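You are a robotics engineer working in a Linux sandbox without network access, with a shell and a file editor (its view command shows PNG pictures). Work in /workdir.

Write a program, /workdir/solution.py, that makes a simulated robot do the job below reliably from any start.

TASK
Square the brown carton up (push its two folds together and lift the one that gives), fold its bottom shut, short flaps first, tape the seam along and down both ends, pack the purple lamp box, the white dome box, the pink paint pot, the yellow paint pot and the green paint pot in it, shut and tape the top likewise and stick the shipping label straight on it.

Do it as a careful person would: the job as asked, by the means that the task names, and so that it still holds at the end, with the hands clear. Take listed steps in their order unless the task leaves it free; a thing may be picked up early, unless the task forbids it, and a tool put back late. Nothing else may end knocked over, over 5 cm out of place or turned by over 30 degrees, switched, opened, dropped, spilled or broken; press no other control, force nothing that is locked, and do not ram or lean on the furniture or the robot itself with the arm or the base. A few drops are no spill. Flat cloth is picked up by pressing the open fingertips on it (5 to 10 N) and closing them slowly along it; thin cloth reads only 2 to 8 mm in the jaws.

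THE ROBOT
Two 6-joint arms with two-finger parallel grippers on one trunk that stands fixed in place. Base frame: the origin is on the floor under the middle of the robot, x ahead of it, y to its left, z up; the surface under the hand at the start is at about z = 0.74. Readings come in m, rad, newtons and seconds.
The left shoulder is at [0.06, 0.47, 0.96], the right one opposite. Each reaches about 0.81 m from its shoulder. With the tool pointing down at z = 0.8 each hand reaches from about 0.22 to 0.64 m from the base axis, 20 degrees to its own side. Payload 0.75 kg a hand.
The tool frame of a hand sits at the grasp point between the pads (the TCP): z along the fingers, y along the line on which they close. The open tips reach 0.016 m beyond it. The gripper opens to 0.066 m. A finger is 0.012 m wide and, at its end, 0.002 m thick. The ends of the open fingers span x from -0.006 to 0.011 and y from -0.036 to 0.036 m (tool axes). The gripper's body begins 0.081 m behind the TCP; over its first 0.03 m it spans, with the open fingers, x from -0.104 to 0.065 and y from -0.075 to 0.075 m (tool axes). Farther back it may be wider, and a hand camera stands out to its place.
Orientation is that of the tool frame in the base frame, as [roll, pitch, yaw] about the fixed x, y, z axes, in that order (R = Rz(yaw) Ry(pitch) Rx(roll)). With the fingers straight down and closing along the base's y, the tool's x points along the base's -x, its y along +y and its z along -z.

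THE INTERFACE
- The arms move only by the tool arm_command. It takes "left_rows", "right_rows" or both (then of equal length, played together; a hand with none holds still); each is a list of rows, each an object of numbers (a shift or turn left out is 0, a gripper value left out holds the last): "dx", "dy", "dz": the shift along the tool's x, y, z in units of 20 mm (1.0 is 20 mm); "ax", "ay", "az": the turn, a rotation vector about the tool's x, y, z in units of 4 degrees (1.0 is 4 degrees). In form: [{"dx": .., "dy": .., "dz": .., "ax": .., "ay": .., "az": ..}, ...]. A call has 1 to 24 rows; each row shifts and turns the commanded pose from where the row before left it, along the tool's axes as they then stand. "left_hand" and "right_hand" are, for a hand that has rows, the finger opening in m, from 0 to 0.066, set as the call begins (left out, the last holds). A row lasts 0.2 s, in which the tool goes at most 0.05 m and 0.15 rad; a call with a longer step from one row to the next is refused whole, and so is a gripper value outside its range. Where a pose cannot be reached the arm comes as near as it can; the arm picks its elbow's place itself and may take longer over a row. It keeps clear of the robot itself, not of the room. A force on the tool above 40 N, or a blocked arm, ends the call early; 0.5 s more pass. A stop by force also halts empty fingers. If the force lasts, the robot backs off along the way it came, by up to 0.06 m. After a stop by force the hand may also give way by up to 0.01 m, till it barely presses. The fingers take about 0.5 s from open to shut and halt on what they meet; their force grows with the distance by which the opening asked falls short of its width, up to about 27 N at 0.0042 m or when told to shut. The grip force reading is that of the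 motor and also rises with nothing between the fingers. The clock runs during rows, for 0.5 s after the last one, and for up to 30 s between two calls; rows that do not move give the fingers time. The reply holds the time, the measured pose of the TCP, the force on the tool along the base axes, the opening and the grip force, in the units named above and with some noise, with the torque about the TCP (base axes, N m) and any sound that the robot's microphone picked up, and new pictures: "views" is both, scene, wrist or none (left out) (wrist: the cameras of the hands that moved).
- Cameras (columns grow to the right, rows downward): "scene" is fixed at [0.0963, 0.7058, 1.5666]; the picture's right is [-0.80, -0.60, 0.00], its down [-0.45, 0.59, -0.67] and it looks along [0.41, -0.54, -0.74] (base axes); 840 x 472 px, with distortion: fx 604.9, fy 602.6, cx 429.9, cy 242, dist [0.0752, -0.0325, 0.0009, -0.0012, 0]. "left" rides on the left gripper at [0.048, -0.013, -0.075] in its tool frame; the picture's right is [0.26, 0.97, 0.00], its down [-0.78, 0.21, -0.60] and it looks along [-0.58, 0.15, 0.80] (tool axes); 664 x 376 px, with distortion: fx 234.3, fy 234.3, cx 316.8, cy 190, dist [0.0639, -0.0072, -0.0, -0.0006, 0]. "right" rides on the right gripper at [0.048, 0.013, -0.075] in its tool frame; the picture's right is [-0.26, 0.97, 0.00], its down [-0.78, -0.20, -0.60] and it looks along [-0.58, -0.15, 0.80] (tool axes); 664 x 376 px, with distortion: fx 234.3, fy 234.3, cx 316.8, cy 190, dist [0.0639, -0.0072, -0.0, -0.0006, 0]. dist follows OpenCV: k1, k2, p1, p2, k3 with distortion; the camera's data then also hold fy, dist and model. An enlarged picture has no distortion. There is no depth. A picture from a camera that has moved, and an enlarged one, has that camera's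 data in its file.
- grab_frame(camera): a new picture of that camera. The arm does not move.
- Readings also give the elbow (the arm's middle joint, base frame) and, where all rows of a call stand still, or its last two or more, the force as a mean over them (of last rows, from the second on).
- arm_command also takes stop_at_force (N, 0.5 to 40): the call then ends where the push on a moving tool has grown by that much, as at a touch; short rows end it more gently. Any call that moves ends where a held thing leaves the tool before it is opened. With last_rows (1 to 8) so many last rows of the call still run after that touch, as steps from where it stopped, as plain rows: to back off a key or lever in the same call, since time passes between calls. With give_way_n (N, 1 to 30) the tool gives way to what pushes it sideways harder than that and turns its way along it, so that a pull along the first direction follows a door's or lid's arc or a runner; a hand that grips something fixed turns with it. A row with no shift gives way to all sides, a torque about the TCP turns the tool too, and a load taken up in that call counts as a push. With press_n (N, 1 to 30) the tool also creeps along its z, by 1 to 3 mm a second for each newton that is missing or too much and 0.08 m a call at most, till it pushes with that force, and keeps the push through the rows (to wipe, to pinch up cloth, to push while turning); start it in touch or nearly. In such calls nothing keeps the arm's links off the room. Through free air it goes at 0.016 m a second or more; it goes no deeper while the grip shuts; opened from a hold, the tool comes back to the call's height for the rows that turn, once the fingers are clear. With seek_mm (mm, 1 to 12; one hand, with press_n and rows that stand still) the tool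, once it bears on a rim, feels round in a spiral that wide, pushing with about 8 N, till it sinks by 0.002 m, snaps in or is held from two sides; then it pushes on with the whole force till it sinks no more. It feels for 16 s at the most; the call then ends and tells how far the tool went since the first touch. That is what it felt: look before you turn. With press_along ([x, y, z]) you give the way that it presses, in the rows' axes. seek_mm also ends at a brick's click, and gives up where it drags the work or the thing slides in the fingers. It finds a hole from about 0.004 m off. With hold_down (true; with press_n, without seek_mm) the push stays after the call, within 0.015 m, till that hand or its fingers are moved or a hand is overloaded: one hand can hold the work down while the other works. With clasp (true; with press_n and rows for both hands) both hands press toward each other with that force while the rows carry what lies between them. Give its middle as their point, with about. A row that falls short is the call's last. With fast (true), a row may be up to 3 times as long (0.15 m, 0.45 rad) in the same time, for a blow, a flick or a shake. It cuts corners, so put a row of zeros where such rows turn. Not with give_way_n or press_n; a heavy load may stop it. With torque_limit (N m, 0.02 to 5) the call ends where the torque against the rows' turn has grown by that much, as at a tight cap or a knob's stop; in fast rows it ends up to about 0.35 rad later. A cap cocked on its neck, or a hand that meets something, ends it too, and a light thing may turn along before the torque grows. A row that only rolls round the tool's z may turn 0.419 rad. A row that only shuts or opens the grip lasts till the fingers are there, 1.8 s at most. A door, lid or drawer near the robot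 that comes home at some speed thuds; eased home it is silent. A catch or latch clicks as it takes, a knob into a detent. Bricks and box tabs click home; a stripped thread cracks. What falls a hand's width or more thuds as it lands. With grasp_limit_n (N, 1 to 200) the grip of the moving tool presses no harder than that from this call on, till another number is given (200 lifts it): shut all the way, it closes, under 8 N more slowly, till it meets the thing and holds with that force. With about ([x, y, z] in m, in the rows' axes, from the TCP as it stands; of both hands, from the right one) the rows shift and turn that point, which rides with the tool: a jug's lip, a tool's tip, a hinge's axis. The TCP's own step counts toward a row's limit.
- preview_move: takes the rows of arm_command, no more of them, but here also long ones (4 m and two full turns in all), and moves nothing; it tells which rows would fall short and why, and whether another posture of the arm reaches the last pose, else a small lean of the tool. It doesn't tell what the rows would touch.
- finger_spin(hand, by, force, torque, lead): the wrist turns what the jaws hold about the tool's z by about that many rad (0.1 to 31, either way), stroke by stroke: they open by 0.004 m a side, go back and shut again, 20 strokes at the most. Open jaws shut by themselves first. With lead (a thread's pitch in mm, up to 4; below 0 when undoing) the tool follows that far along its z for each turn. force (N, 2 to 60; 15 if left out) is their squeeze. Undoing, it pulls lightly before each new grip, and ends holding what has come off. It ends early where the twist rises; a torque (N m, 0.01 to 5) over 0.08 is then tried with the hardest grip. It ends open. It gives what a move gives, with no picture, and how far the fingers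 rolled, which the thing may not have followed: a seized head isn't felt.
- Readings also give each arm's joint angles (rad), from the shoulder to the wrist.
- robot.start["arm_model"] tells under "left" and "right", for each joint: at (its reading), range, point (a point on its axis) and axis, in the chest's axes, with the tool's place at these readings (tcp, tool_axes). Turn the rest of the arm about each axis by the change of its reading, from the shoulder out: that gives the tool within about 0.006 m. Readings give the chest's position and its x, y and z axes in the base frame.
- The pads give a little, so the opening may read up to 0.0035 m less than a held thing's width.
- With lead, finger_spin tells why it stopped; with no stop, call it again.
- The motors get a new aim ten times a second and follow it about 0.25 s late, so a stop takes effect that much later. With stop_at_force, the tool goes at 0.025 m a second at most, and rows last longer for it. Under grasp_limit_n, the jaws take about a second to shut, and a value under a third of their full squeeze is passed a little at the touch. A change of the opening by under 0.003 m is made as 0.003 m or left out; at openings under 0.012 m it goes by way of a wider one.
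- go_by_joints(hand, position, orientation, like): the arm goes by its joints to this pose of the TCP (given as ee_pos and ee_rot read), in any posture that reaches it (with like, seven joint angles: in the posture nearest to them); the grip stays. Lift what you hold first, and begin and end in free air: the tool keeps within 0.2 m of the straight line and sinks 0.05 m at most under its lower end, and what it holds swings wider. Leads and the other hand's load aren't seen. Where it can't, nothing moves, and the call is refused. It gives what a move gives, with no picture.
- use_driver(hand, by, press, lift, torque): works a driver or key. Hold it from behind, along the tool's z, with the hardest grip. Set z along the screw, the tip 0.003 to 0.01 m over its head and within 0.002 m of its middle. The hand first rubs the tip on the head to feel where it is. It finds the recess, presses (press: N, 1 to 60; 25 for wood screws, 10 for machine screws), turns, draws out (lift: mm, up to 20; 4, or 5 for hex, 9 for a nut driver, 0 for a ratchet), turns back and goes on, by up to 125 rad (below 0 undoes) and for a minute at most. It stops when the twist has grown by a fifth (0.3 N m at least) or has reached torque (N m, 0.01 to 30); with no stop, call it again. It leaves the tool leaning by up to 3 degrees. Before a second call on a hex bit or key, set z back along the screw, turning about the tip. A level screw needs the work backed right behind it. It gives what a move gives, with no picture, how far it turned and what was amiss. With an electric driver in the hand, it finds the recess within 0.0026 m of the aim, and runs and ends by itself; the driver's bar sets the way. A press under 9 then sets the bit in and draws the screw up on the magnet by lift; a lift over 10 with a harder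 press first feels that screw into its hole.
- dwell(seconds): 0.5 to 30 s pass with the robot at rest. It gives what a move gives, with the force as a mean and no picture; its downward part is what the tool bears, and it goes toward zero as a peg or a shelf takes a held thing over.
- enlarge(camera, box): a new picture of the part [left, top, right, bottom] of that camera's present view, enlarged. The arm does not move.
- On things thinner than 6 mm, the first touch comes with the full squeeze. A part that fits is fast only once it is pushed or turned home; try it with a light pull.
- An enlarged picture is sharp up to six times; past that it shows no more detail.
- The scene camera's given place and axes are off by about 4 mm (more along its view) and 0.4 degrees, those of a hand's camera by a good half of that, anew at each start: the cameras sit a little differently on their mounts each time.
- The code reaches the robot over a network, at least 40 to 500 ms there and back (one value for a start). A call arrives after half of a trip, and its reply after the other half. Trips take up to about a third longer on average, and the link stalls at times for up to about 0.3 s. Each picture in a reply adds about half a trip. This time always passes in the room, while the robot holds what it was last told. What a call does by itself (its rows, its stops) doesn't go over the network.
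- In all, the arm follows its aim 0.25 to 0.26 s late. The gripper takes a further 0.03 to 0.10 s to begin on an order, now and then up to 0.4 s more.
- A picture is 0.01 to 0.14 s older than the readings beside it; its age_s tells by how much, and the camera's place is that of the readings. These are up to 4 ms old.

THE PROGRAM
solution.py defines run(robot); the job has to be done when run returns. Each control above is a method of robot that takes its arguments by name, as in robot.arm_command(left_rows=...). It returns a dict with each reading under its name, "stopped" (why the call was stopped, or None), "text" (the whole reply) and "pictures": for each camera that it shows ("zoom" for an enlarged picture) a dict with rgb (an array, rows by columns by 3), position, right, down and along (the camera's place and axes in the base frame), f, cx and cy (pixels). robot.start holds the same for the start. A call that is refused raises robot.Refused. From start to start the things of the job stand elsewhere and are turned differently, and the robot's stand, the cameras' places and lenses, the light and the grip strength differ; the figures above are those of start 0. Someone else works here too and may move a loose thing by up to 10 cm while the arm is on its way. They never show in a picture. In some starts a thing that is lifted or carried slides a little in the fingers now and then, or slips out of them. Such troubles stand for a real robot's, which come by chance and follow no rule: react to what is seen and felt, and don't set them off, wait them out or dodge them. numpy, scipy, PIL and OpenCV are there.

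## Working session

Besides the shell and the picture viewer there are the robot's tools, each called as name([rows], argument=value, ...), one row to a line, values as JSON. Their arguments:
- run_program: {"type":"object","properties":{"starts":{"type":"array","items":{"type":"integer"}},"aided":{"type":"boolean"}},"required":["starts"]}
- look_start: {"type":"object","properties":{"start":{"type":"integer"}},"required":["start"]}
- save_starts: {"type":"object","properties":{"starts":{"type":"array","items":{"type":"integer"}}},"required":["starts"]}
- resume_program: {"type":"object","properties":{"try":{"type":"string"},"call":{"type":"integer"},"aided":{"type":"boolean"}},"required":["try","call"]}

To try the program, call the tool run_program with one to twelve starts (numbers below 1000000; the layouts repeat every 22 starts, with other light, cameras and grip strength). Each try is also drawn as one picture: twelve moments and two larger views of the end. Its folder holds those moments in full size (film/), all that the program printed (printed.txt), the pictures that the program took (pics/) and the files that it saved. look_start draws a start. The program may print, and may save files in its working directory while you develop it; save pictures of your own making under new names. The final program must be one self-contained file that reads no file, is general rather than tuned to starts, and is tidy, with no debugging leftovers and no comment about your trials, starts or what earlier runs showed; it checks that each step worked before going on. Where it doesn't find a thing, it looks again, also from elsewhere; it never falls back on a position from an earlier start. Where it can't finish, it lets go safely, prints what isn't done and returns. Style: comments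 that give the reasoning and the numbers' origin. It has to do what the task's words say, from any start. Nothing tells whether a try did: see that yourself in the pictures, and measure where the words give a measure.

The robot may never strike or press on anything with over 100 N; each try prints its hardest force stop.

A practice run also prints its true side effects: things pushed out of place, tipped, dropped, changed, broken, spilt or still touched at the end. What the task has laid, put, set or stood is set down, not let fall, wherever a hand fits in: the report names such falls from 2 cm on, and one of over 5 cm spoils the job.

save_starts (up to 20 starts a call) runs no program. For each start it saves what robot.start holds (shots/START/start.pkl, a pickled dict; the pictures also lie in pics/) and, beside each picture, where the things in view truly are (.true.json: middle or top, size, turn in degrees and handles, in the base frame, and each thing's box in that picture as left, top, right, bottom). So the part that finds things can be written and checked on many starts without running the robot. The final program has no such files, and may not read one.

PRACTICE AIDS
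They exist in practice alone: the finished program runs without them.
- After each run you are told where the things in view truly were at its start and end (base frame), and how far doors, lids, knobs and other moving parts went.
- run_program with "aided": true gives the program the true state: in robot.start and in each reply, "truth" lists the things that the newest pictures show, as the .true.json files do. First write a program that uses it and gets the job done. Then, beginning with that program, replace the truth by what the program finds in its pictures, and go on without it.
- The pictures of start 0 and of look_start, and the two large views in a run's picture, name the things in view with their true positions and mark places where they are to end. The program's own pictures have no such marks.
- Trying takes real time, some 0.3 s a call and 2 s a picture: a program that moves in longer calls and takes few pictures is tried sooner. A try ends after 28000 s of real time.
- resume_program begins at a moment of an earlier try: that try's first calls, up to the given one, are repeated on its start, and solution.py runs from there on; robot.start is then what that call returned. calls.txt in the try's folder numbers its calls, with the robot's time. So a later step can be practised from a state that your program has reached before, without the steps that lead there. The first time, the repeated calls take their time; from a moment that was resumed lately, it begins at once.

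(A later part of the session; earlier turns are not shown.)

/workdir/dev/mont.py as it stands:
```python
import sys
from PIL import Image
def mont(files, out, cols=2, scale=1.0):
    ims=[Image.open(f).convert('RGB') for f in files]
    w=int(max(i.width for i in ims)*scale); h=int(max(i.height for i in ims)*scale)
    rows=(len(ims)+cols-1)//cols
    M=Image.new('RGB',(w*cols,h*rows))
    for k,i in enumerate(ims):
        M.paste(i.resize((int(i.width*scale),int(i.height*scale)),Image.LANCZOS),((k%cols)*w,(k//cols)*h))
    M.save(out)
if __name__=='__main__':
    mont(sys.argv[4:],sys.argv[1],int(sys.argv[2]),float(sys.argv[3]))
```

View /workdir/v/m1.png

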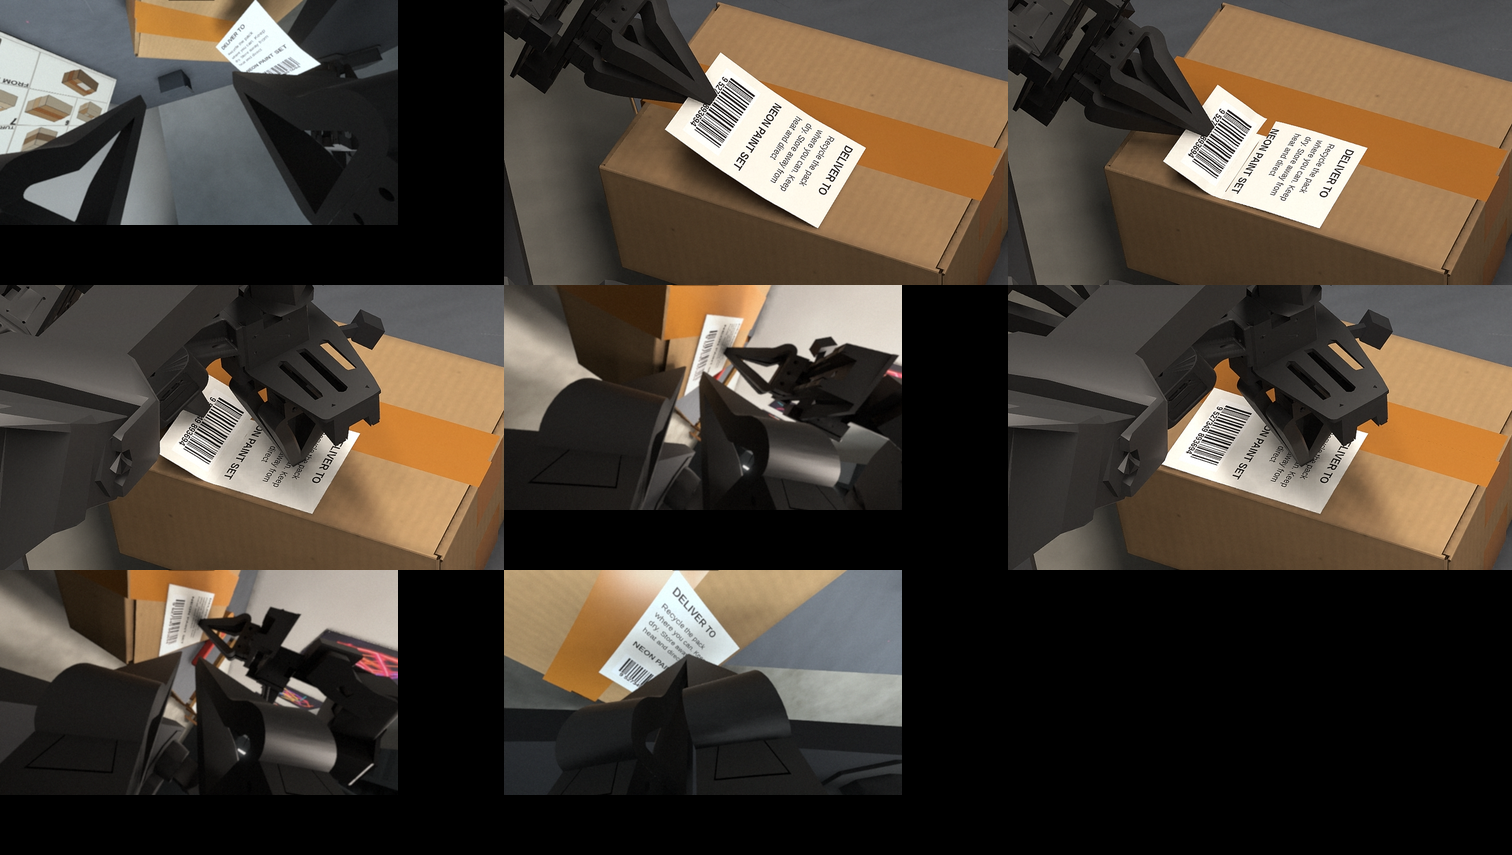

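```bash
cd /workdir
for r in 015 016 017 018 019; do echo "--- $r"; cat runs/${r}_start11/solution.py | tail -n +3; done; cat dev/lay.py; python3 dev/lay.py; ls v
```

```text
--- 015
def run(robot):
    g=DevRig(robot,'/workdir/st/cal.pkl'); x=0.465
    def L(y,z,tilt): return tipped([x,y,z],axes_zx(turn(X,-tilt)@-Z,Y),(-0.001,0,0.016))
    def R(y,z,tilt): return tipped([x,y,z],axes_zy(turn(X,tilt)@-Z,Y),(0.0045,-0.033,0.016))
    g.move(L(0.215,0.85,29),R(-0.22,0.85,20),by_joints=True,widths={'left':0.0,'right':0.066})
    g.move(L(0.215,0.7445,29),R(-0.22,0.751,20),speed=0.08); g.rep()
    for a,yA,tl,sq in ((2,0.203,29,0.015),(6,0.203,29,0.015),(13,0.203,29,0.012),(25,0.20,29,0.010),(45,0.17,32,0.008),(65,0.13,38,0.008)):
        t=np.radians(a); A=vec(yA,0.7445); B=A+vec(-0.24-0.17*np.cos(t),0.17*np.sin(t)); d=unit(A-B)
        B=B+d*sq; A=A-vec(sq,0)
        g.move(L(*A,tl),R(*B,20+a*0.4),speed=0.05); g.rep(f'a{a}'); g.car()
        if a in (13,65): snap(g)
    g.save('sq')
    g.move(right=g.right.aim.shifted([0,-0.06,0.03]),speed=0.05); g.car('released'); g.call('dwell',seconds=3); g.car(); snap(g)
--- 016
def run(robot):
    g=DevRig(robot,'/workdir/st/sq66.pkl'); x=0.465
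    def L(y,z,tilt): return tipped([x,y,z],axes_zx(turn(X,-tilt)@-Z,Y),(-0.001,0,0.016))
    def R(y,z,tilt): return tipped([x,y,z],axes_zy(turn(X,tilt)@-Z,Y),(0.0045,-0.033,0.016))
    def B(a,yA,push):
        t=np.radians(a); return vec(yA,0.744)+vec(-0.24-0.17*np.cos(t),0.17*np.sin(t))+push
    for a,yA,tl,sq in ((78,0.12,44,0.006),(88,0.11,48,0.006)):
        g.move(L(yA-sq,0.7465,tl),R(*B(a,yA,vec(0.005,-0.005)),44),speed=0.05); g.rep(f'a{a}'); g.car(); log(g.at('right')((0.0045,-0.033,0.016)))
    g.move(right=R(*B(90,yA,vec(0.002,-0.012)),40),speed=0.05); g.rep('down',['right']); g.car(); snap(g)
    g.move(L(0.2,0.88,30),speed=0.08); g.rep('leftoff',['right']); g.car()
    for a in (100,110,120):
        t=np.radians(a)
        g.move(right=R(*B(a,yA,0.008*vec(np.cos(t),-np.sin(t))),35),speed=0.05); g.rep(f'a{a}',['right']); g.car()
    snap(g)
    g.save('sq')
    g.move(right=[R(*B(a,yA,vec(-0.01,0.01)),35) for a in (110,100,90,80)],speed=0.05); g.car('released'); g.call('dwell',seconds=3); g.car(); snap(g)
--- 017
def run(robot):
    g=DevRig(robot,'/workdir/st/sq120.pkl'); x=0.465; yA=0.11
    def R(y,z,tilt): return tipped([x,y,z],axes_zy(turn(X,tilt)@-Z,Y),(0.0045,-0.033,0.016))
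    def B(a,push):
        t=np.radians(a); return vec(yA,0.744)+vec(-0.24-0.17*np.cos(t),0.17*np.sin(t))+push*vec(np.cos(t),-np.sin(t))
    for a in (135,150):
        g.move(right=R(*B(a,0.006),35),speed=0.05); g.rep(f'a{a}',['right']); g.car()
    g.save('sq')
    for a,p in ((135,0.004),(120,0.003),(110,0),(100,-0.002),(90,-0.002),(80,-0.002),(70,-0.002)):
        g.move(right=R(*B(a,p),35),speed=0.04); g.rep(f'a{a}',['right']); g.car()
    g.move(right=g.right.aim.shifted([0,-0.03,0.05]))
    g.car('released'); g.call('dwell',seconds=20); g.car(); snap(g)
--- 018
def run(robot):
    g=DevRig(robot,'/workdir/st/sq120.pkl'); x=0.465; yA=0.11
    def R(y,z,tilt): return tipped([x,y,z],axes_zy(turn(X,tilt)@-Z,Y),(0.0045,-0.033,0.016))
    def B(a,push):
        t=np.radians(a); return vec(yA,0.744)+vec(-0.24-0.17*np.cos(t),0.17*np.sin(t))+push*vec(np.cos(t),-np.sin(t))
    for a in (133,):
        g.move(right=R(*B(a,0.006),35),speed=0.05); g.rep(f'a{a}',['right']); g.car()
    g.move(right=[R(*B(a,p),35) for a,p in ((120,0.003),(110,-0.002),(100,-0.005),(90,-0.005),(80,-0.005),(70,-0.03))],speed=0.08)
    o=[]
    for k in range(25):
        g.call('dwell',seconds=1 if k<15 else 5); o.append((g.reply['clock'],g.T['brown carton left wall']['now']))
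    log(o)
--- 019
def run(robot):
    g=DevRig(robot,'/workdir/st/sq120.pkl'); x=0.465; yA=0.11
    def R(y,z,tilt): return tipped([x,y,z],axes_zy(turn(X,tilt)@-Z,Y),(0.0045,-0.033,0.016))
    def B(a,push):
        t=np.radians(a); return vec(yA,0.744)+vec(-0.24-0.17*np.cos(t),0.17*np.sin(t))+push*vec(np.cos(t),-np.sin(t))
    g.move(g.left.aim.shifted([0,0.1,0.08]))
    for hold in (0,5,20,30):
        g.move(right=R(*B(135,0.005),35),speed=0.05); g.rep(f'hold {hold}',['right']); g.car()
        if hold: g.call('dwell',seconds=hold)
        g.move(right=[R(*B(a,p),35) for a,p in ((120,0.003),(110,0.002),(100,0),(90,-0.003),(80,-0.005),(70,-0.005),(60,-0.005))],speed=0.04); g.car()
        a=g.T['brown carton left wall']['now']; c=g.T['brown carton']['centre']; yA=c[1]+0.12
        g.call('dwell',seconds=10); g.car()
        if hold==5: g.save('sq')
        g.move(right=[R(*B(a-3,-0.004),35),R(*B(a,0.0),35)+0 if 0 else R(*(B(a,0.005)),35)]+[R(*B(b,0.007),35) for b in np.linspace(a,125,5)],speed=0.05); g.car('again')
import json,glob,sys; sys.path.insert(0,'/workdir/dev')
from dv import *
ims=[]
for s in range(20):
    T={}
    for f in glob.glob(f'shots/{s}/pics/*.true.json'):
        d=json.load(open(f)); d=d['things'] if isinstance(d,dict) and 'things' in d else d
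        for t in d: T[t['name']]=t
    im=np.full((300,520,3),255,np.uint8)
    P=lambda p:(int((0.7-p[1])*370),int((0.85-p[0])*370))
    def rect(c,yaw,a,b,col):
        R=rot_z(np.radians(yaw))[:2,:2]; pts=[P(np.array(c[:2])+R@[i*a/2,j*b/2]) for i,j in((1,1),(1,-1),(-1,-1),(-1,1))]
        cv2.polylines(im,[np.array(pts)],True,col,2)
    for x in np.arange(0.2,0.81,0.1): cv2.line(im,P((x,-0.7)),P((x,0.7)),(225,225,225),1)
    for y in np.arange(-0.6,0.61,0.1): cv2.line(im,P((0.1,y)),P((0.85,y)),(225,225,225) if abs(y)>.01 else (150,150,150),1)
    for n,t in T.items():
        c=t.get('centre')
        if n=='brown carton':
            R=rot_z(np.radians(t['yaw']+90)); rect(np.array(c)-R[:,1]*0.085,t['yaw']+90,0.273,0.41,(170,120,60))
        elif 'pot' in n and 'goal' not in n: cv2.circle(im,P(c),9,{'p':(255,100,160),'y':(220,190,0),'g':(0,150,0)}[n[0]],2)
        elif n=='label feeder': rect(c,t['yaw'],0.12,0.118,(0,0,0))
        elif n=='shipping label': rect(c,t['yaw'],0.076,0.114,(120,120,120))
        elif 'lamp' in n: rect(c,t['yaw'],0.105,0.036,(130,0,200))
        elif 'dome' in n: rect(c,t['yaw'],0.052,0.052,(0,150,200))
        elif 'tape' in n:
            R=rot_z(np.radians(t['yaw'])); rect(np.array(c)+R@[-0.087,-0.017,0],t['yaw'],0.13,0.024,(255,0,0)); cv2.circle(im,P(np.array(c)+R@[0.037,0.009,0]),20,(255,0,0),2); cv2.circle(im,P(np.array(c)+R@[0.1415,-0.05,0]),5,(255,0,0),2)
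    cam=json.load(open(f'shots/{s}/pics/000_scene.json'))['position']
    cv2.putText(im,f"{s} cam {np.round(cam,1)}",(5,20),0,0.6,(0,0,0),2); cv2.rectangle(im,(0,0),(519,299),(0,0,0)); ims.append(im)
show(ims,4,0.8)
m1.png
m2.png
```

View /workdir/v/m1.png

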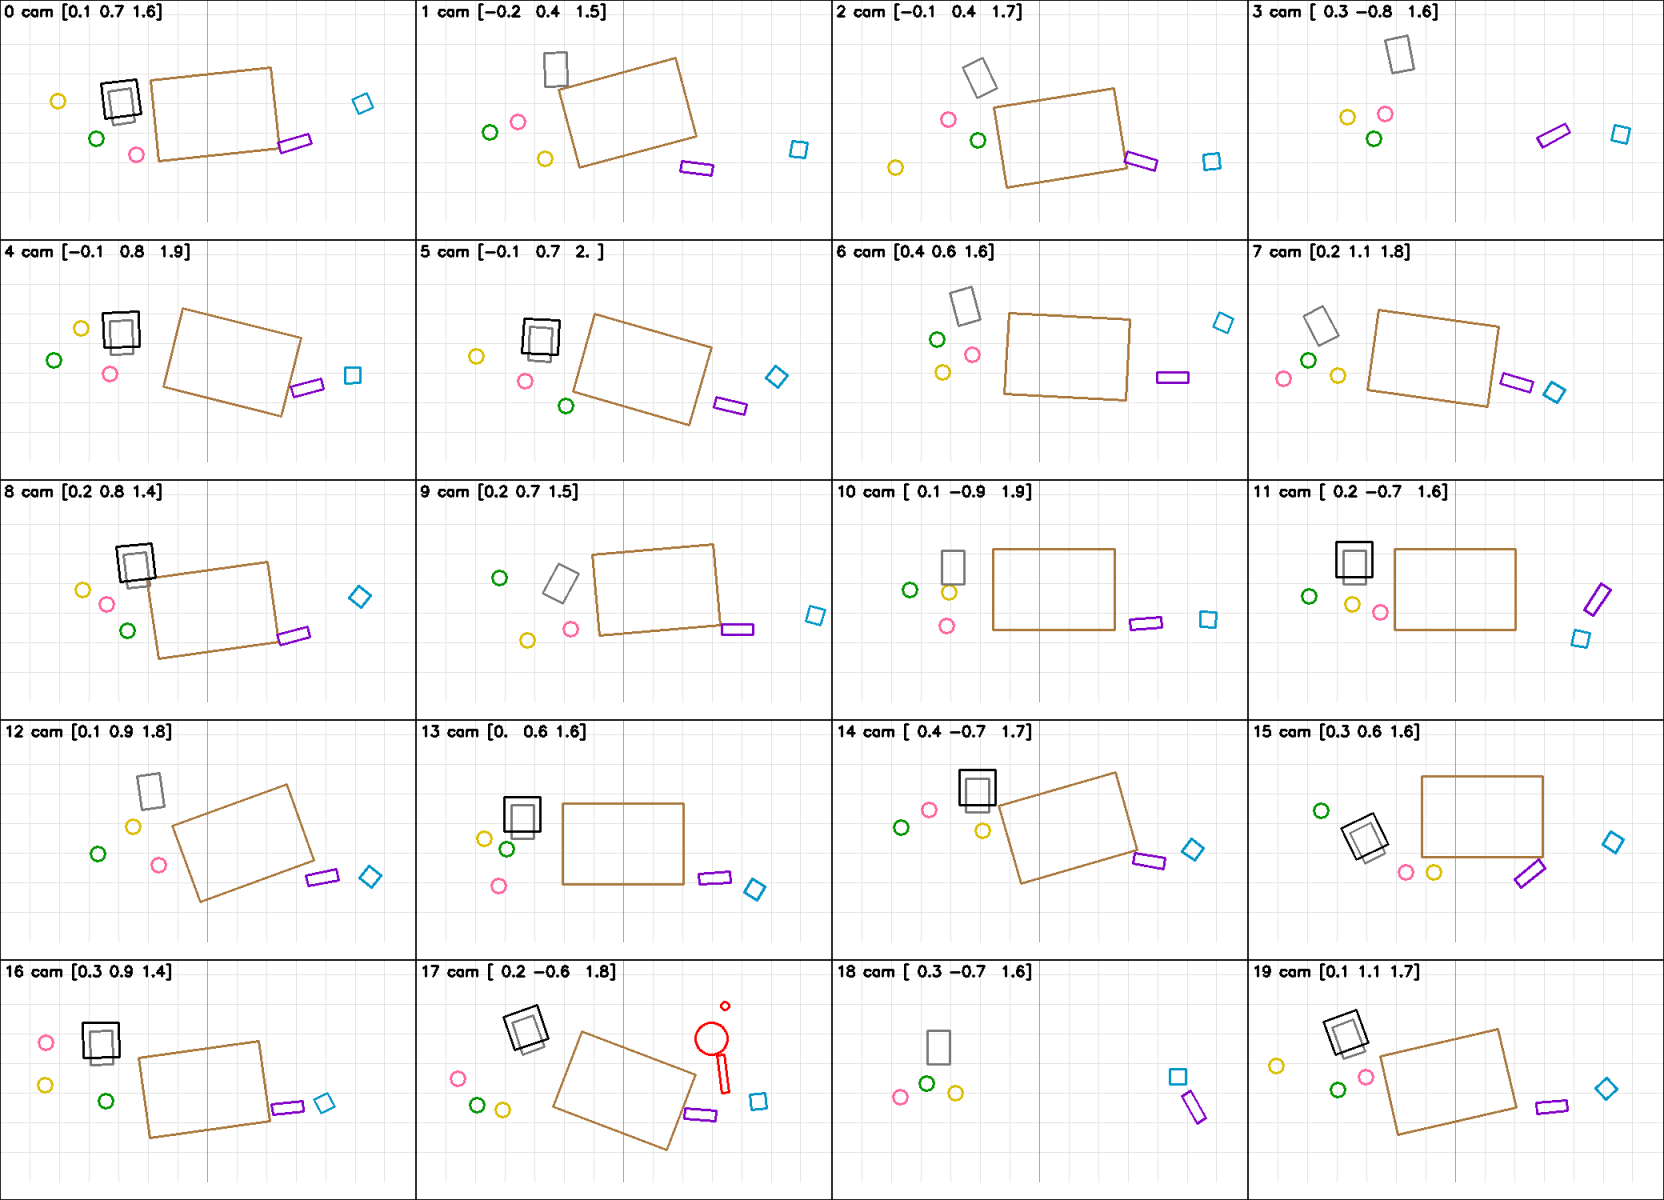

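```bash
cd /workdir && python3 dev/mont.py v/m2.png 5 0.42 $(for s in $(seq 0 19); do echo shots/$s/pics/000_scene.png; done); for r in 012 013 014 015; do echo "--- $r"; grep CARTON runs/${r}_start11/log.txt | cut -c1-130 | head -8; done; for r in 013 014; do echo "--- $r"; cat runs/${r}_start11/solution.py | tail -n +3; done
```

```text
--- 012
   CARTON  n=22: c=[0.48, 0.088, 0.742] yaw=-90.0 tilt=0 Bb=0 Lb=0 Rb=-0 Lt=0 Rt=-0 Bw=178 Lw=2 Rw=2
   CARTON  n=23: c=[0.481, 0.09, 0.742] yaw=-89.0 tilt=0 Bb=0 Lb=0 Rb=-0 Lt=0 Rt=-0 Bw=178 Lw=2 Rw=2
   CARTON  n=24: c=[0.481, 0.09, 0.742] yaw=-89.0 tilt=0 Bb=0 Lb=0 Rb=-0 Lt=0 Rt=-0 Bw=178 Lw=2 Rw=2
   CARTON  n=25: c=[0.482, 0.09, 0.742] yaw=-89.0 tilt=0 Bb=0 Lb=0 Rb=-0 Lt=0 Rt=-0 Bw=178 Lw=2 Rw=2
   CARTON  n=26: c=[0.483, 0.089, 0.742] yaw=-89.0 tilt=0 Bb=0 Lb=0 Rb=-0 Lt=0 Rt=-0 Bw=178 Lw=2 Rw=2
--- 013
   CARTON  n=27: c=[0.48, 0.088, 0.742] yaw=-90.0 tilt=0 Lb=0 Rb=-0 Ft=0 Lt=0 Rt=-0 Bw=178 Lw=2 Rw=2
   CARTON  n=28: c=[0.481, 0.088, 0.742] yaw=-90.0 tilt=0 Lb=0 Rb=-0 Ft=0 Lt=0 Rt=-0 Bw=178 Lw=2 Rw=2
   CARTON  n=29: c=[0.482, 0.087, 0.742] yaw=-90.0 tilt=0 Lb=0 Rb=-0 Ft=0 Lt=0 Rt=-0 Bw=178 Lw=2 Rw=2
   CARTON  n=30: c=[0.484, 0.087, 0.742] yaw=-90.0 tilt=0 Lb=0 Rb=-0 Ft=0 Lt=0 Rt=-0 Bw=178 Lw=2 Rw=2
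   CARTON  n=31: c=[0.487, 0.087, 0.742] yaw=-90.0 tilt=0 Lb=0 Rb=-0 Ft=0 Lt=0 Rt=-0 Bw=178 Lw=2 Rw=2
   CARTON  n=33: c=[0.487, 0.087, 0.742] yaw=-90.0 tilt=0 Lb=0 Rb=-0 Ft=0 Lt=0 Rt=-0 Bw=178 Lw=2 Rw=2
   CARTON  n=34: c=[0.487, 0.087, 0.742] yaw=-90.0 tilt=0 Lb=0 Rb=-0 Ft=0 Lt=0 Rt=-0 Bw=176 Lw=4 Rw=4
   CARTON  n=35: c=[0.487, 0.087, 0.742] yaw=-90.0 tilt=0 Lb=0 Rb=-0 Ft=0 Lt=0 Rt=-0 Bw=173 Lw=7 Rw=7
--- 014
   CARTON  n=38: c=[0.486, 0.083, 0.742] yaw=-89.0 tilt=0 Fb=0 Lb=0 Rb=-0 Lt=0 Rt=-0 Bw=171 Lw=9 Rw=9
   CARTON  n=39: c=[0.483, 0.085, 0.749] yaw=-89.0 tilt=5 Fb=5 Lb=-4 Rb=0 Bt=0 Rt=-0 Bw=174 Lw=6 Rw=6
   CARTON  n=41: c=[0.476, 0.08, 0.742] yaw=-91.0 tilt=0 Fb=1 Lb=-0 Bt=0 Lt=0 Rt=-0 Bw=178 Lw=2 Rw=2
   CARTON  n=42: c=[0.481, 0.056, 0.742] yaw=-91.0 tilt=0 Fb=0 Lb=0 Ft=0 Lt=0 Rt=-0 Bw=178 Lw=2 Rw=2
   CARTON  n=43: c=[0.48, 0.018, 0.742] yaw=-91.0 tilt=0 Fb=0 Lb=0 Bt=0 Ft=0 Lt=0 Bw=178 Lw=2 Rw=2
   CARTON released n=45: c=[0.481, 0.017, 0.742] yaw=-91.0 tilt=0 Fb=0 Lb=0 Ft=0 Lt=0 Rt=0 Bw=178 Lw=2 Rw=2
   CARTON  n=46: c=[0.481, 0.016, 0.742] yaw=-91.0 tilt=0 Fb=0 Lb=0 Ft=0 Lt=0 Rt=0 Bw=178 Lw=2 Rw=2
--- 015
   CARTON  n=22: c=[0.479, 0.087, 0.742] yaw=-89.0 tilt=0 Bb=0 Lb=0 Rb=-0 Lt=0 Rt=-0 Bw=178 Lw=2 Rw=2
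   CARTON  n=23: c=[0.479, 0.085, 0.743] yaw=-89.0 tilt=1 Bb=0 Lb=0 Rb=-0 Lt=0 Rt=-0 Bw=178 Lw=2 Rw=2
   CARTON  n=24: c=[0.48, 0.085, 0.749] yaw=-89.0 tilt=4 Bb=0 Lb=0 Rb=-0 Lt=0 Rt=-0 Bw=178 Lw=2 Rw=2
   CARTON  n=26: c=[0.48, 0.086, 0.76] yaw=-89.0 tilt=9 Bb=0 Lb=0 Rb=-0 Lt=0 Rt=-0 Bw=178 Lw=2 Rw=2
   CARTON  n=27: c=[0.485, 0.069, 0.767] yaw=-89.0 tilt=12 Bb=-0 Lb=0 Rb=-0 Lt=0 Rt=-0 Bw=170 Lw=10 Rw=10
   CARTON  n=28: c=[0.48, 0.011, 0.742] yaw=-89.0 tilt=0 Bb=0 Lb=0 Rb=-0 Lt=0 Rt=-0 Bw=114 Lw=66 Rw=66
   CARTON released n=30: c=[0.477, 0.004, 0.742] yaw=-89.0 tilt=0 Bb=-0 Fb=0 Lb=0 Ft=0 Lt=0 Bw=161 Lw=19 Rw=19
   CARTON  n=31: c=[0.477, 0.004, 0.742] yaw=-89.0 tilt=0 Bb=0 Fb=0 Lb=0 Ft=0 Lt=0 Bw=161 Lw=19 Rw=19
--- 013
def run(robot):
    g=DevRig(robot,'/workdir/st/cal.pkl'); x=0.481; y0=-0.003
    RL=axes_zy(turn(X,-16)@-Z,Y); RR=axes_zy(turn(X,20)@-Z,Y)
    L=lambda y,z,Q=RL: tipped([x,y+y0,z],Q,(0.0045,0.033,0.016)); R=lambda y,z,Q=RR: tipped([x,y+y0,z],Q,(0.0045,-0.033,0.016))
    g.move(L(0.22,0.85),R(-0.22,0.85),by_joints=True,widths={'left':0.066,'right':0.066})
    g.move(L(0.22,0.75),R(-0.22,0.75),speed=0.08)
    for z in (0.744,0.741,0.738,0.735):
        g.move(L(0.22,z),R(-0.22,z),speed=0.03); log(z,[g.at(h)((0.0045,s*0.033,0.016)) for h,s in zip(HANDS,(1,-1))])
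    g.move(L(0.22,0.743),R(-0.22,0.751),speed=0.03)
    g.move(L(0.207,0.743),R(-0.20,0.751),speed=0.03); g.rep('in'); g.car(); 
    for d in (0.005,0.01,0.015,0.02):
        g.move(L(0.205-d,0.743),R(-0.2+d,0.751),speed=0.03); g.rep(f'd{d}'); g.car();log([g.at(h)((0.0045,s*0.033,0.016)) for h,s in zip(HANDS,(1,-1))])
    snap(g)
    for z in (0.005,0.01,0.02,0.03):
        g.move(right=R(-0.2+d,0.751+z),speed=0.04); g.rep(f'z{z}',['right']); g.car()
    snap(g)
    g.save('sq')
--- 014
def run(robot):
    g=DevRig(robot,'/workdir/st/sq9.pkl'); x=0.484
    def L(y,z,tilt,roll): return tipped([x,y,z],axes_zy(turn(X,-tilt)@-Z,Y)@turn(Z,roll),(-0.001 if roll>45 else 0.0045,0.033,0.016))
    def R(y,z,tilt): return tipped([x,y,z],axes_zy(turn(X,tilt)@-Z,Y),(0.0045,-0.033,0.016))
    log(L(0,0,16,90).R[:,0])
    for a,yA,tl,roll,sq in ((10,0.203,18,45,0.012),(13,0.203,20,85,0.010),(25,0.20,22,85,0.008),(45,0.17,30,85,0.006),(65,0.13,38,85,0.005)):
        t=np.radians(a); A=vec(yA,0.744); B=A+vec(-0.24-0.17*np.cos(t),0.17*np.sin(t)); d=unit(A-B)
        B=B+d*sq; A=A-vec(sq,0)
        g.move(L(*A,tl,roll),R(*B,20+a*0.4),speed=0.05); g.rep(f'a{a}'); g.car()
        if a in (13,65): snap(g)
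    g.save('sq')
    g.move(right=g.right.aim.shifted([0,-0.06,0.03]),speed=0.05); g.car('released'); g.call('dwell',seconds=3); g.car(); snap(g)
```

View /workdir/v/m2.png

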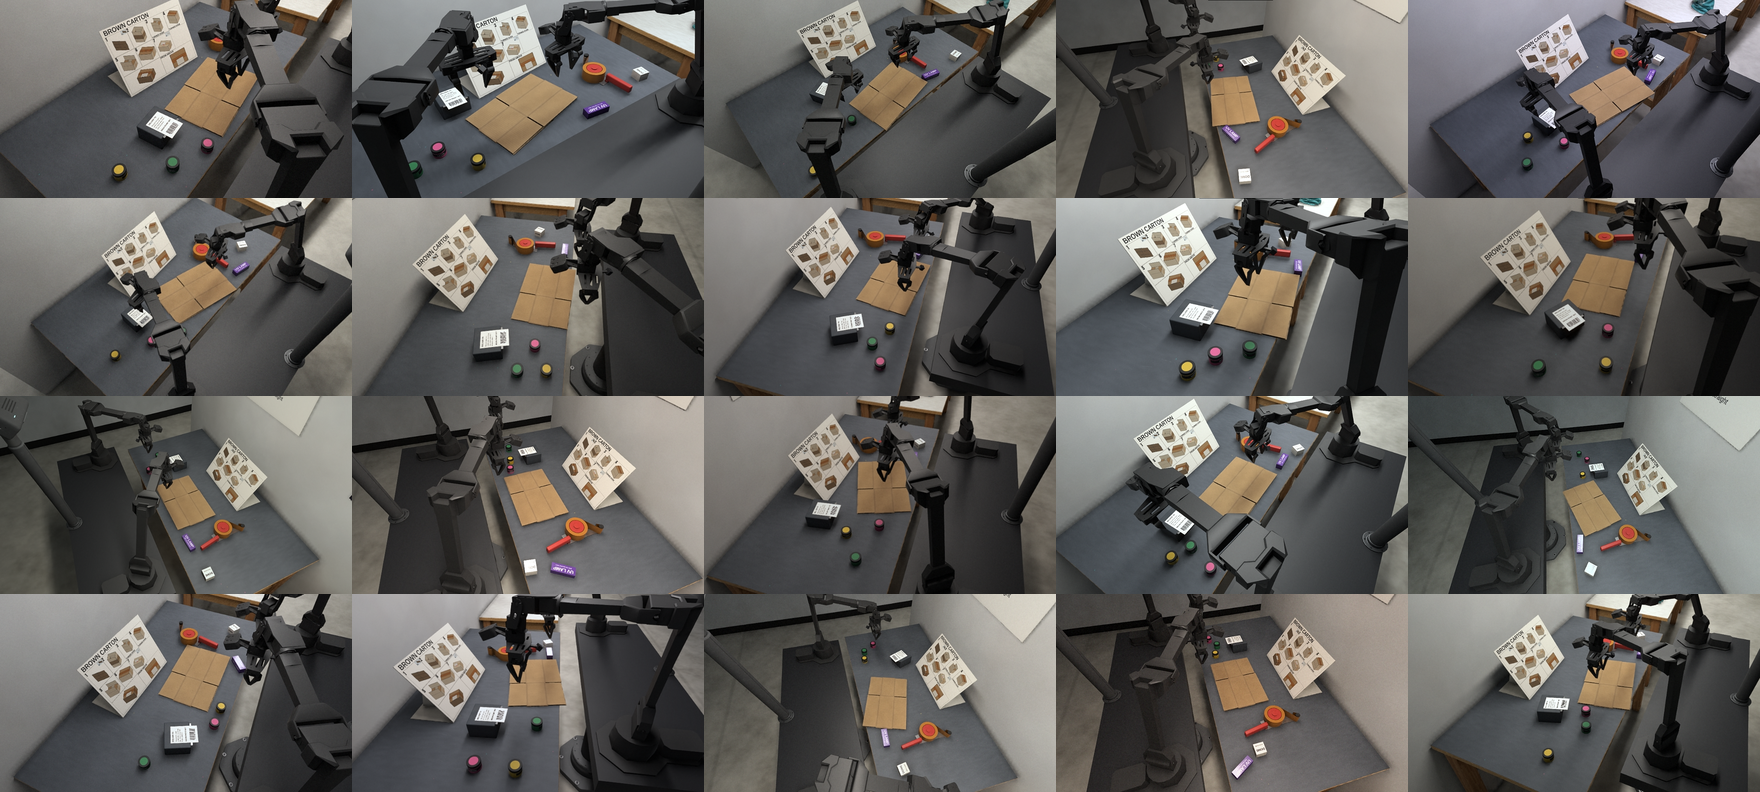

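```bash
cd /workdir
cat runs/008_start11/solution.py; cat runs/008_start11/log.txt | cut -c1-200 | head -30; python3 - <<'E'
import pickle,numpy as np
np.set_printoptions(precision=2,suppress=True,linewidth=200)
for s in range(0,20,2):
    d=pickle.load(open(f'/workdir/shots/{s}/start.pkl','rb')); print(s,np.array(d['left_ee_pos']),np.array(d['right_ee_pos']),np.array(d['chest position']),np.array(d['left_joint angles']))
E
```

```text
import sys; sys.path.insert(0,'/workdir/dev')
from dv import *
def run(robot):
    g=DevRig(robot)
    park={h:vec(-0.25,-0.55,2.05,0,1.5,0) for h in HANDS}
    for h in HANDS:
        q=g.arms[h].q; g.jump(h,q+[0,-0.02,0,0,0,0])
    g.move(park['left'],park['right'],speed=0.2); g.rep('park')
    sv=g.look('scene'); place=find_flat_carton(sv); log(place)
    mid=vec(place[0],place[1],0.75)
    views=[g.look('scene',around=[mid+[i*0.2,j*0.27,0] for i in(-1,1) for j in(-1,1)])]
    for h in HANDS:
        for q in calibration_postures(g,h,mid):
            r=g.move(**{h:q},speed=0.2,hold=1,views='wrist'); g.rep('c',[h])
            g.track.append((h,q,g.read_joints(h),g.arms[h].drive.copy()))
            views.append(g.hand_view(h,r['pictures'][h]))
        g.move(**{h:park[h]},speed=0.2)
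    pickle.dump((views,place,g.T),open('views.pkl','wb'))
    t=time.time(); carton,sh,res=fit_errors(g,views,place); log(time.time()-t,np.round(sh,2),res,carton.pose.p,g.T.get('brown carton'))
    for h in HANDS:
        a=g.arms[h]; a.q=a.q+a.offset; log(h,np.degrees(a.offset),a.mount.p*1e3,np.degrees(rotvec(a.mount.R)))
    g.carton=carton
    g.save('cal')
[park] n=3 t=5.5
   l p=[0.275 0.523 1.067] e=[ 0 -2 -4] a=[-0.2  0.5 -0.2] F=[4 0 3] w=0.0661 q=[-0.24 -0.55  2.06  0.    1.5   0.  ]
   r p=[ 0.277 -0.525  1.066] e=[ 2  0 -4] a=[0.2 0.7 0.2] F=[5 0 2] w=0.0661 q=[-0.25 -0.54  2.05  0.    1.49 -0.  ]
[0.485  0.     0.0524]
[c] n=6 t=10.1
   l p=[0.299 0.199 1.074] e=[-1 -1 -6] a=[ 0.9  0.7 -0.2] F=[-3  4 -2] w=0.0661 q=[ 0.86 -0.2   1.78 -0.02  1.24  0.02]
[c] n=7 t=12.7
   l p=[0.501 0.221 1.009] e=[  1   1 -11] a=[0.8 1.4 0.1] F=[-8  3 -4] w=0.0661 q=[ 0.38  0.54  1.    0.36  1.62 -0.98]
[c] n=8 t=15.8
   l p=[0.478 0.301 0.919] e=[ -2   1 -11] a=[0.5 1.6 0. ] F=[ 3 -1  2] w=0.0661 q=[ 0.04  0.59  1.46  0.85  1.55 -0.72]
[c] n=9 t=18.6
   l p=[0.399 0.141 0.992] e=[-1  1 -8] a=[ 0.6  0.7 -0.2] F=[ 6 -3  0] w=0.0661 q=[0.58 0.25 1.56 0.5  1.16 0.41]
[c] n=10 t=22.5
   l p=[0.299 0.162 0.936] e=[-1  2 -4] a=[0.8 0.7 0.2] F=[ 2 -5 -1] w=0.0661 q=[ 1.1  -0.05  2.2  -0.7   0.62  0.44]
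[c] n=11 t=26.0
   l p=[0.299 0.321 0.997] e=[-1  1 -3] a=[0.5 0.3 0.1] F=[ 3 -4  1] w=0.0661 q=[ 0.45 -0.67  2.55  0.3   0.54 -1.48]
[c] n=13 t=33.8
   r p=[ 0.301 -0.2    1.073] e=[ 1  0 -7] a=[-0.8  0.5 -0. ] F=[-3 -4 -2] w=0.0661 q=[ 0.85 -0.2   1.78 -0.02  1.24  0.02]
[c] n=14 t=36.3
   r p=[ 0.5   -0.222  1.011] e=[ 0 -2 -9] a=[-0.7  1.3 -0.1] F=[-8 -3 -4] w=0.0661 q=[ 0.37  0.53  1.    0.36  1.62 -0.98]
[c] n=15 t=39.4
   r p=[ 0.479 -0.301  0.92 ] e=[ -1  -1 -10] a=[-0.5  1.  -0.1] F=[0 0 2] w=0.0661 q=[ 0.04  0.58  1.46  0.85  1.55 -0.72]
[c] n=16 t=42.2
   r p=[ 0.4   -0.142  0.99 ] e=[  0  -2 -10] a=[-0.5  1.1  0. ] F=[6 3 0] w=0.0661 q=[0.58 0.26 1.55 0.51 1.16 0.41]
[c] n=17 t=46.1
   r p=[ 0.299 -0.162  0.934] e=[-1 -2 -6] a=[-0.8  0.4 -0.3] F=[ 3  5 -1] w=0.0661 q=[ 1.11 -0.05  2.2  -0.72  0.62  0.45]
[c] n=18 t=49.6
   r p=[ 0.298 -0.321  0.997] e=[-2 -1 -3] a=[-0.3  0.4  0.1] F=[4 3 2] w=0.0661 q=[ 0.44 -0.67  2.55  0.32  0.55 -1.5 ]
5.186608076095581 [0.73 0.78 0.68 0.92 0.58 0.61 0.88 0.8  0.7  0.81 0.65 0.67 0.77] 0.25642184999266004 [0.4811 0.0816 0.7435] {'name': 'brown carton', 'centre': [0.48, 0.085, 0.742], 'size': [0.24, 
left [ 0.9443  0.2165 -0.378  -1.1142 -0.8993  3.1845] [ 1.2945 -0.226   0.7489] [-0.0252  0.0228 -0.0144]
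0 [0.3  0.18 1.07] [ 0.34 -0.1   1.01] [ 0.   -0.    0.96] [0.87 0.07 0.   1.44 0.   1.65 0.87]
2 [0.38 0.18 0.98] [ 0.34 -0.11  1.02] [ 0.   -0.    0.96] [0.74 0.26 0.   1.5  0.   1.39 0.74]
4 [0.47 0.36 0.99] [ 0.28 -0.06  1.05] [ 0.   -0.    0.96] [0.26 0.25 0.   1.48 0.   1.42 0.26]
6 [0.31 0.17 1.07] [ 0.33 -0.11  1.03] [-0.    0.    0.96] [ 0.87  0.11  0.    1.4  -0.    1.65  0.87]
8 [0.37 0.2  1.  ] [ 0.34 -0.1   0.99] [-0.    0.    0.96] [0.72 0.2  0.   1.51 0.   1.44 0.72]
10 [0.35 0.23 1.04] [ 0.35 -0.07  1.01] [ 0.   -0.    0.96] [0.69 0.05 0.   1.58 0.   1.52 0.69]
12 [0.34 0.11 1.04] [ 0.4  -0.23  1.  ] [-0.    0.    0.96] [0.91 0.33 0.   1.18 0.   1.64 0.91]
14 [0.32 0.16 1.03] [ 0.28 -0.08  1.08] [-0.   -0.    0.96] [0.88 0.15 0.   1.48 0.   1.52 0.88]
16 [0.42 0.39 1.04] [ 0.35 -0.04  0.99] [-0.    0.    0.96] [0.21 0.05 0.   1.56 0.   1.54 0.21]
18 [0.31 0.17 1.06] [ 0.28 -0.07  1.05] [0.   0.   0.96] [0.87 0.1  0.   1.45 0.   1.61 0.87]
```

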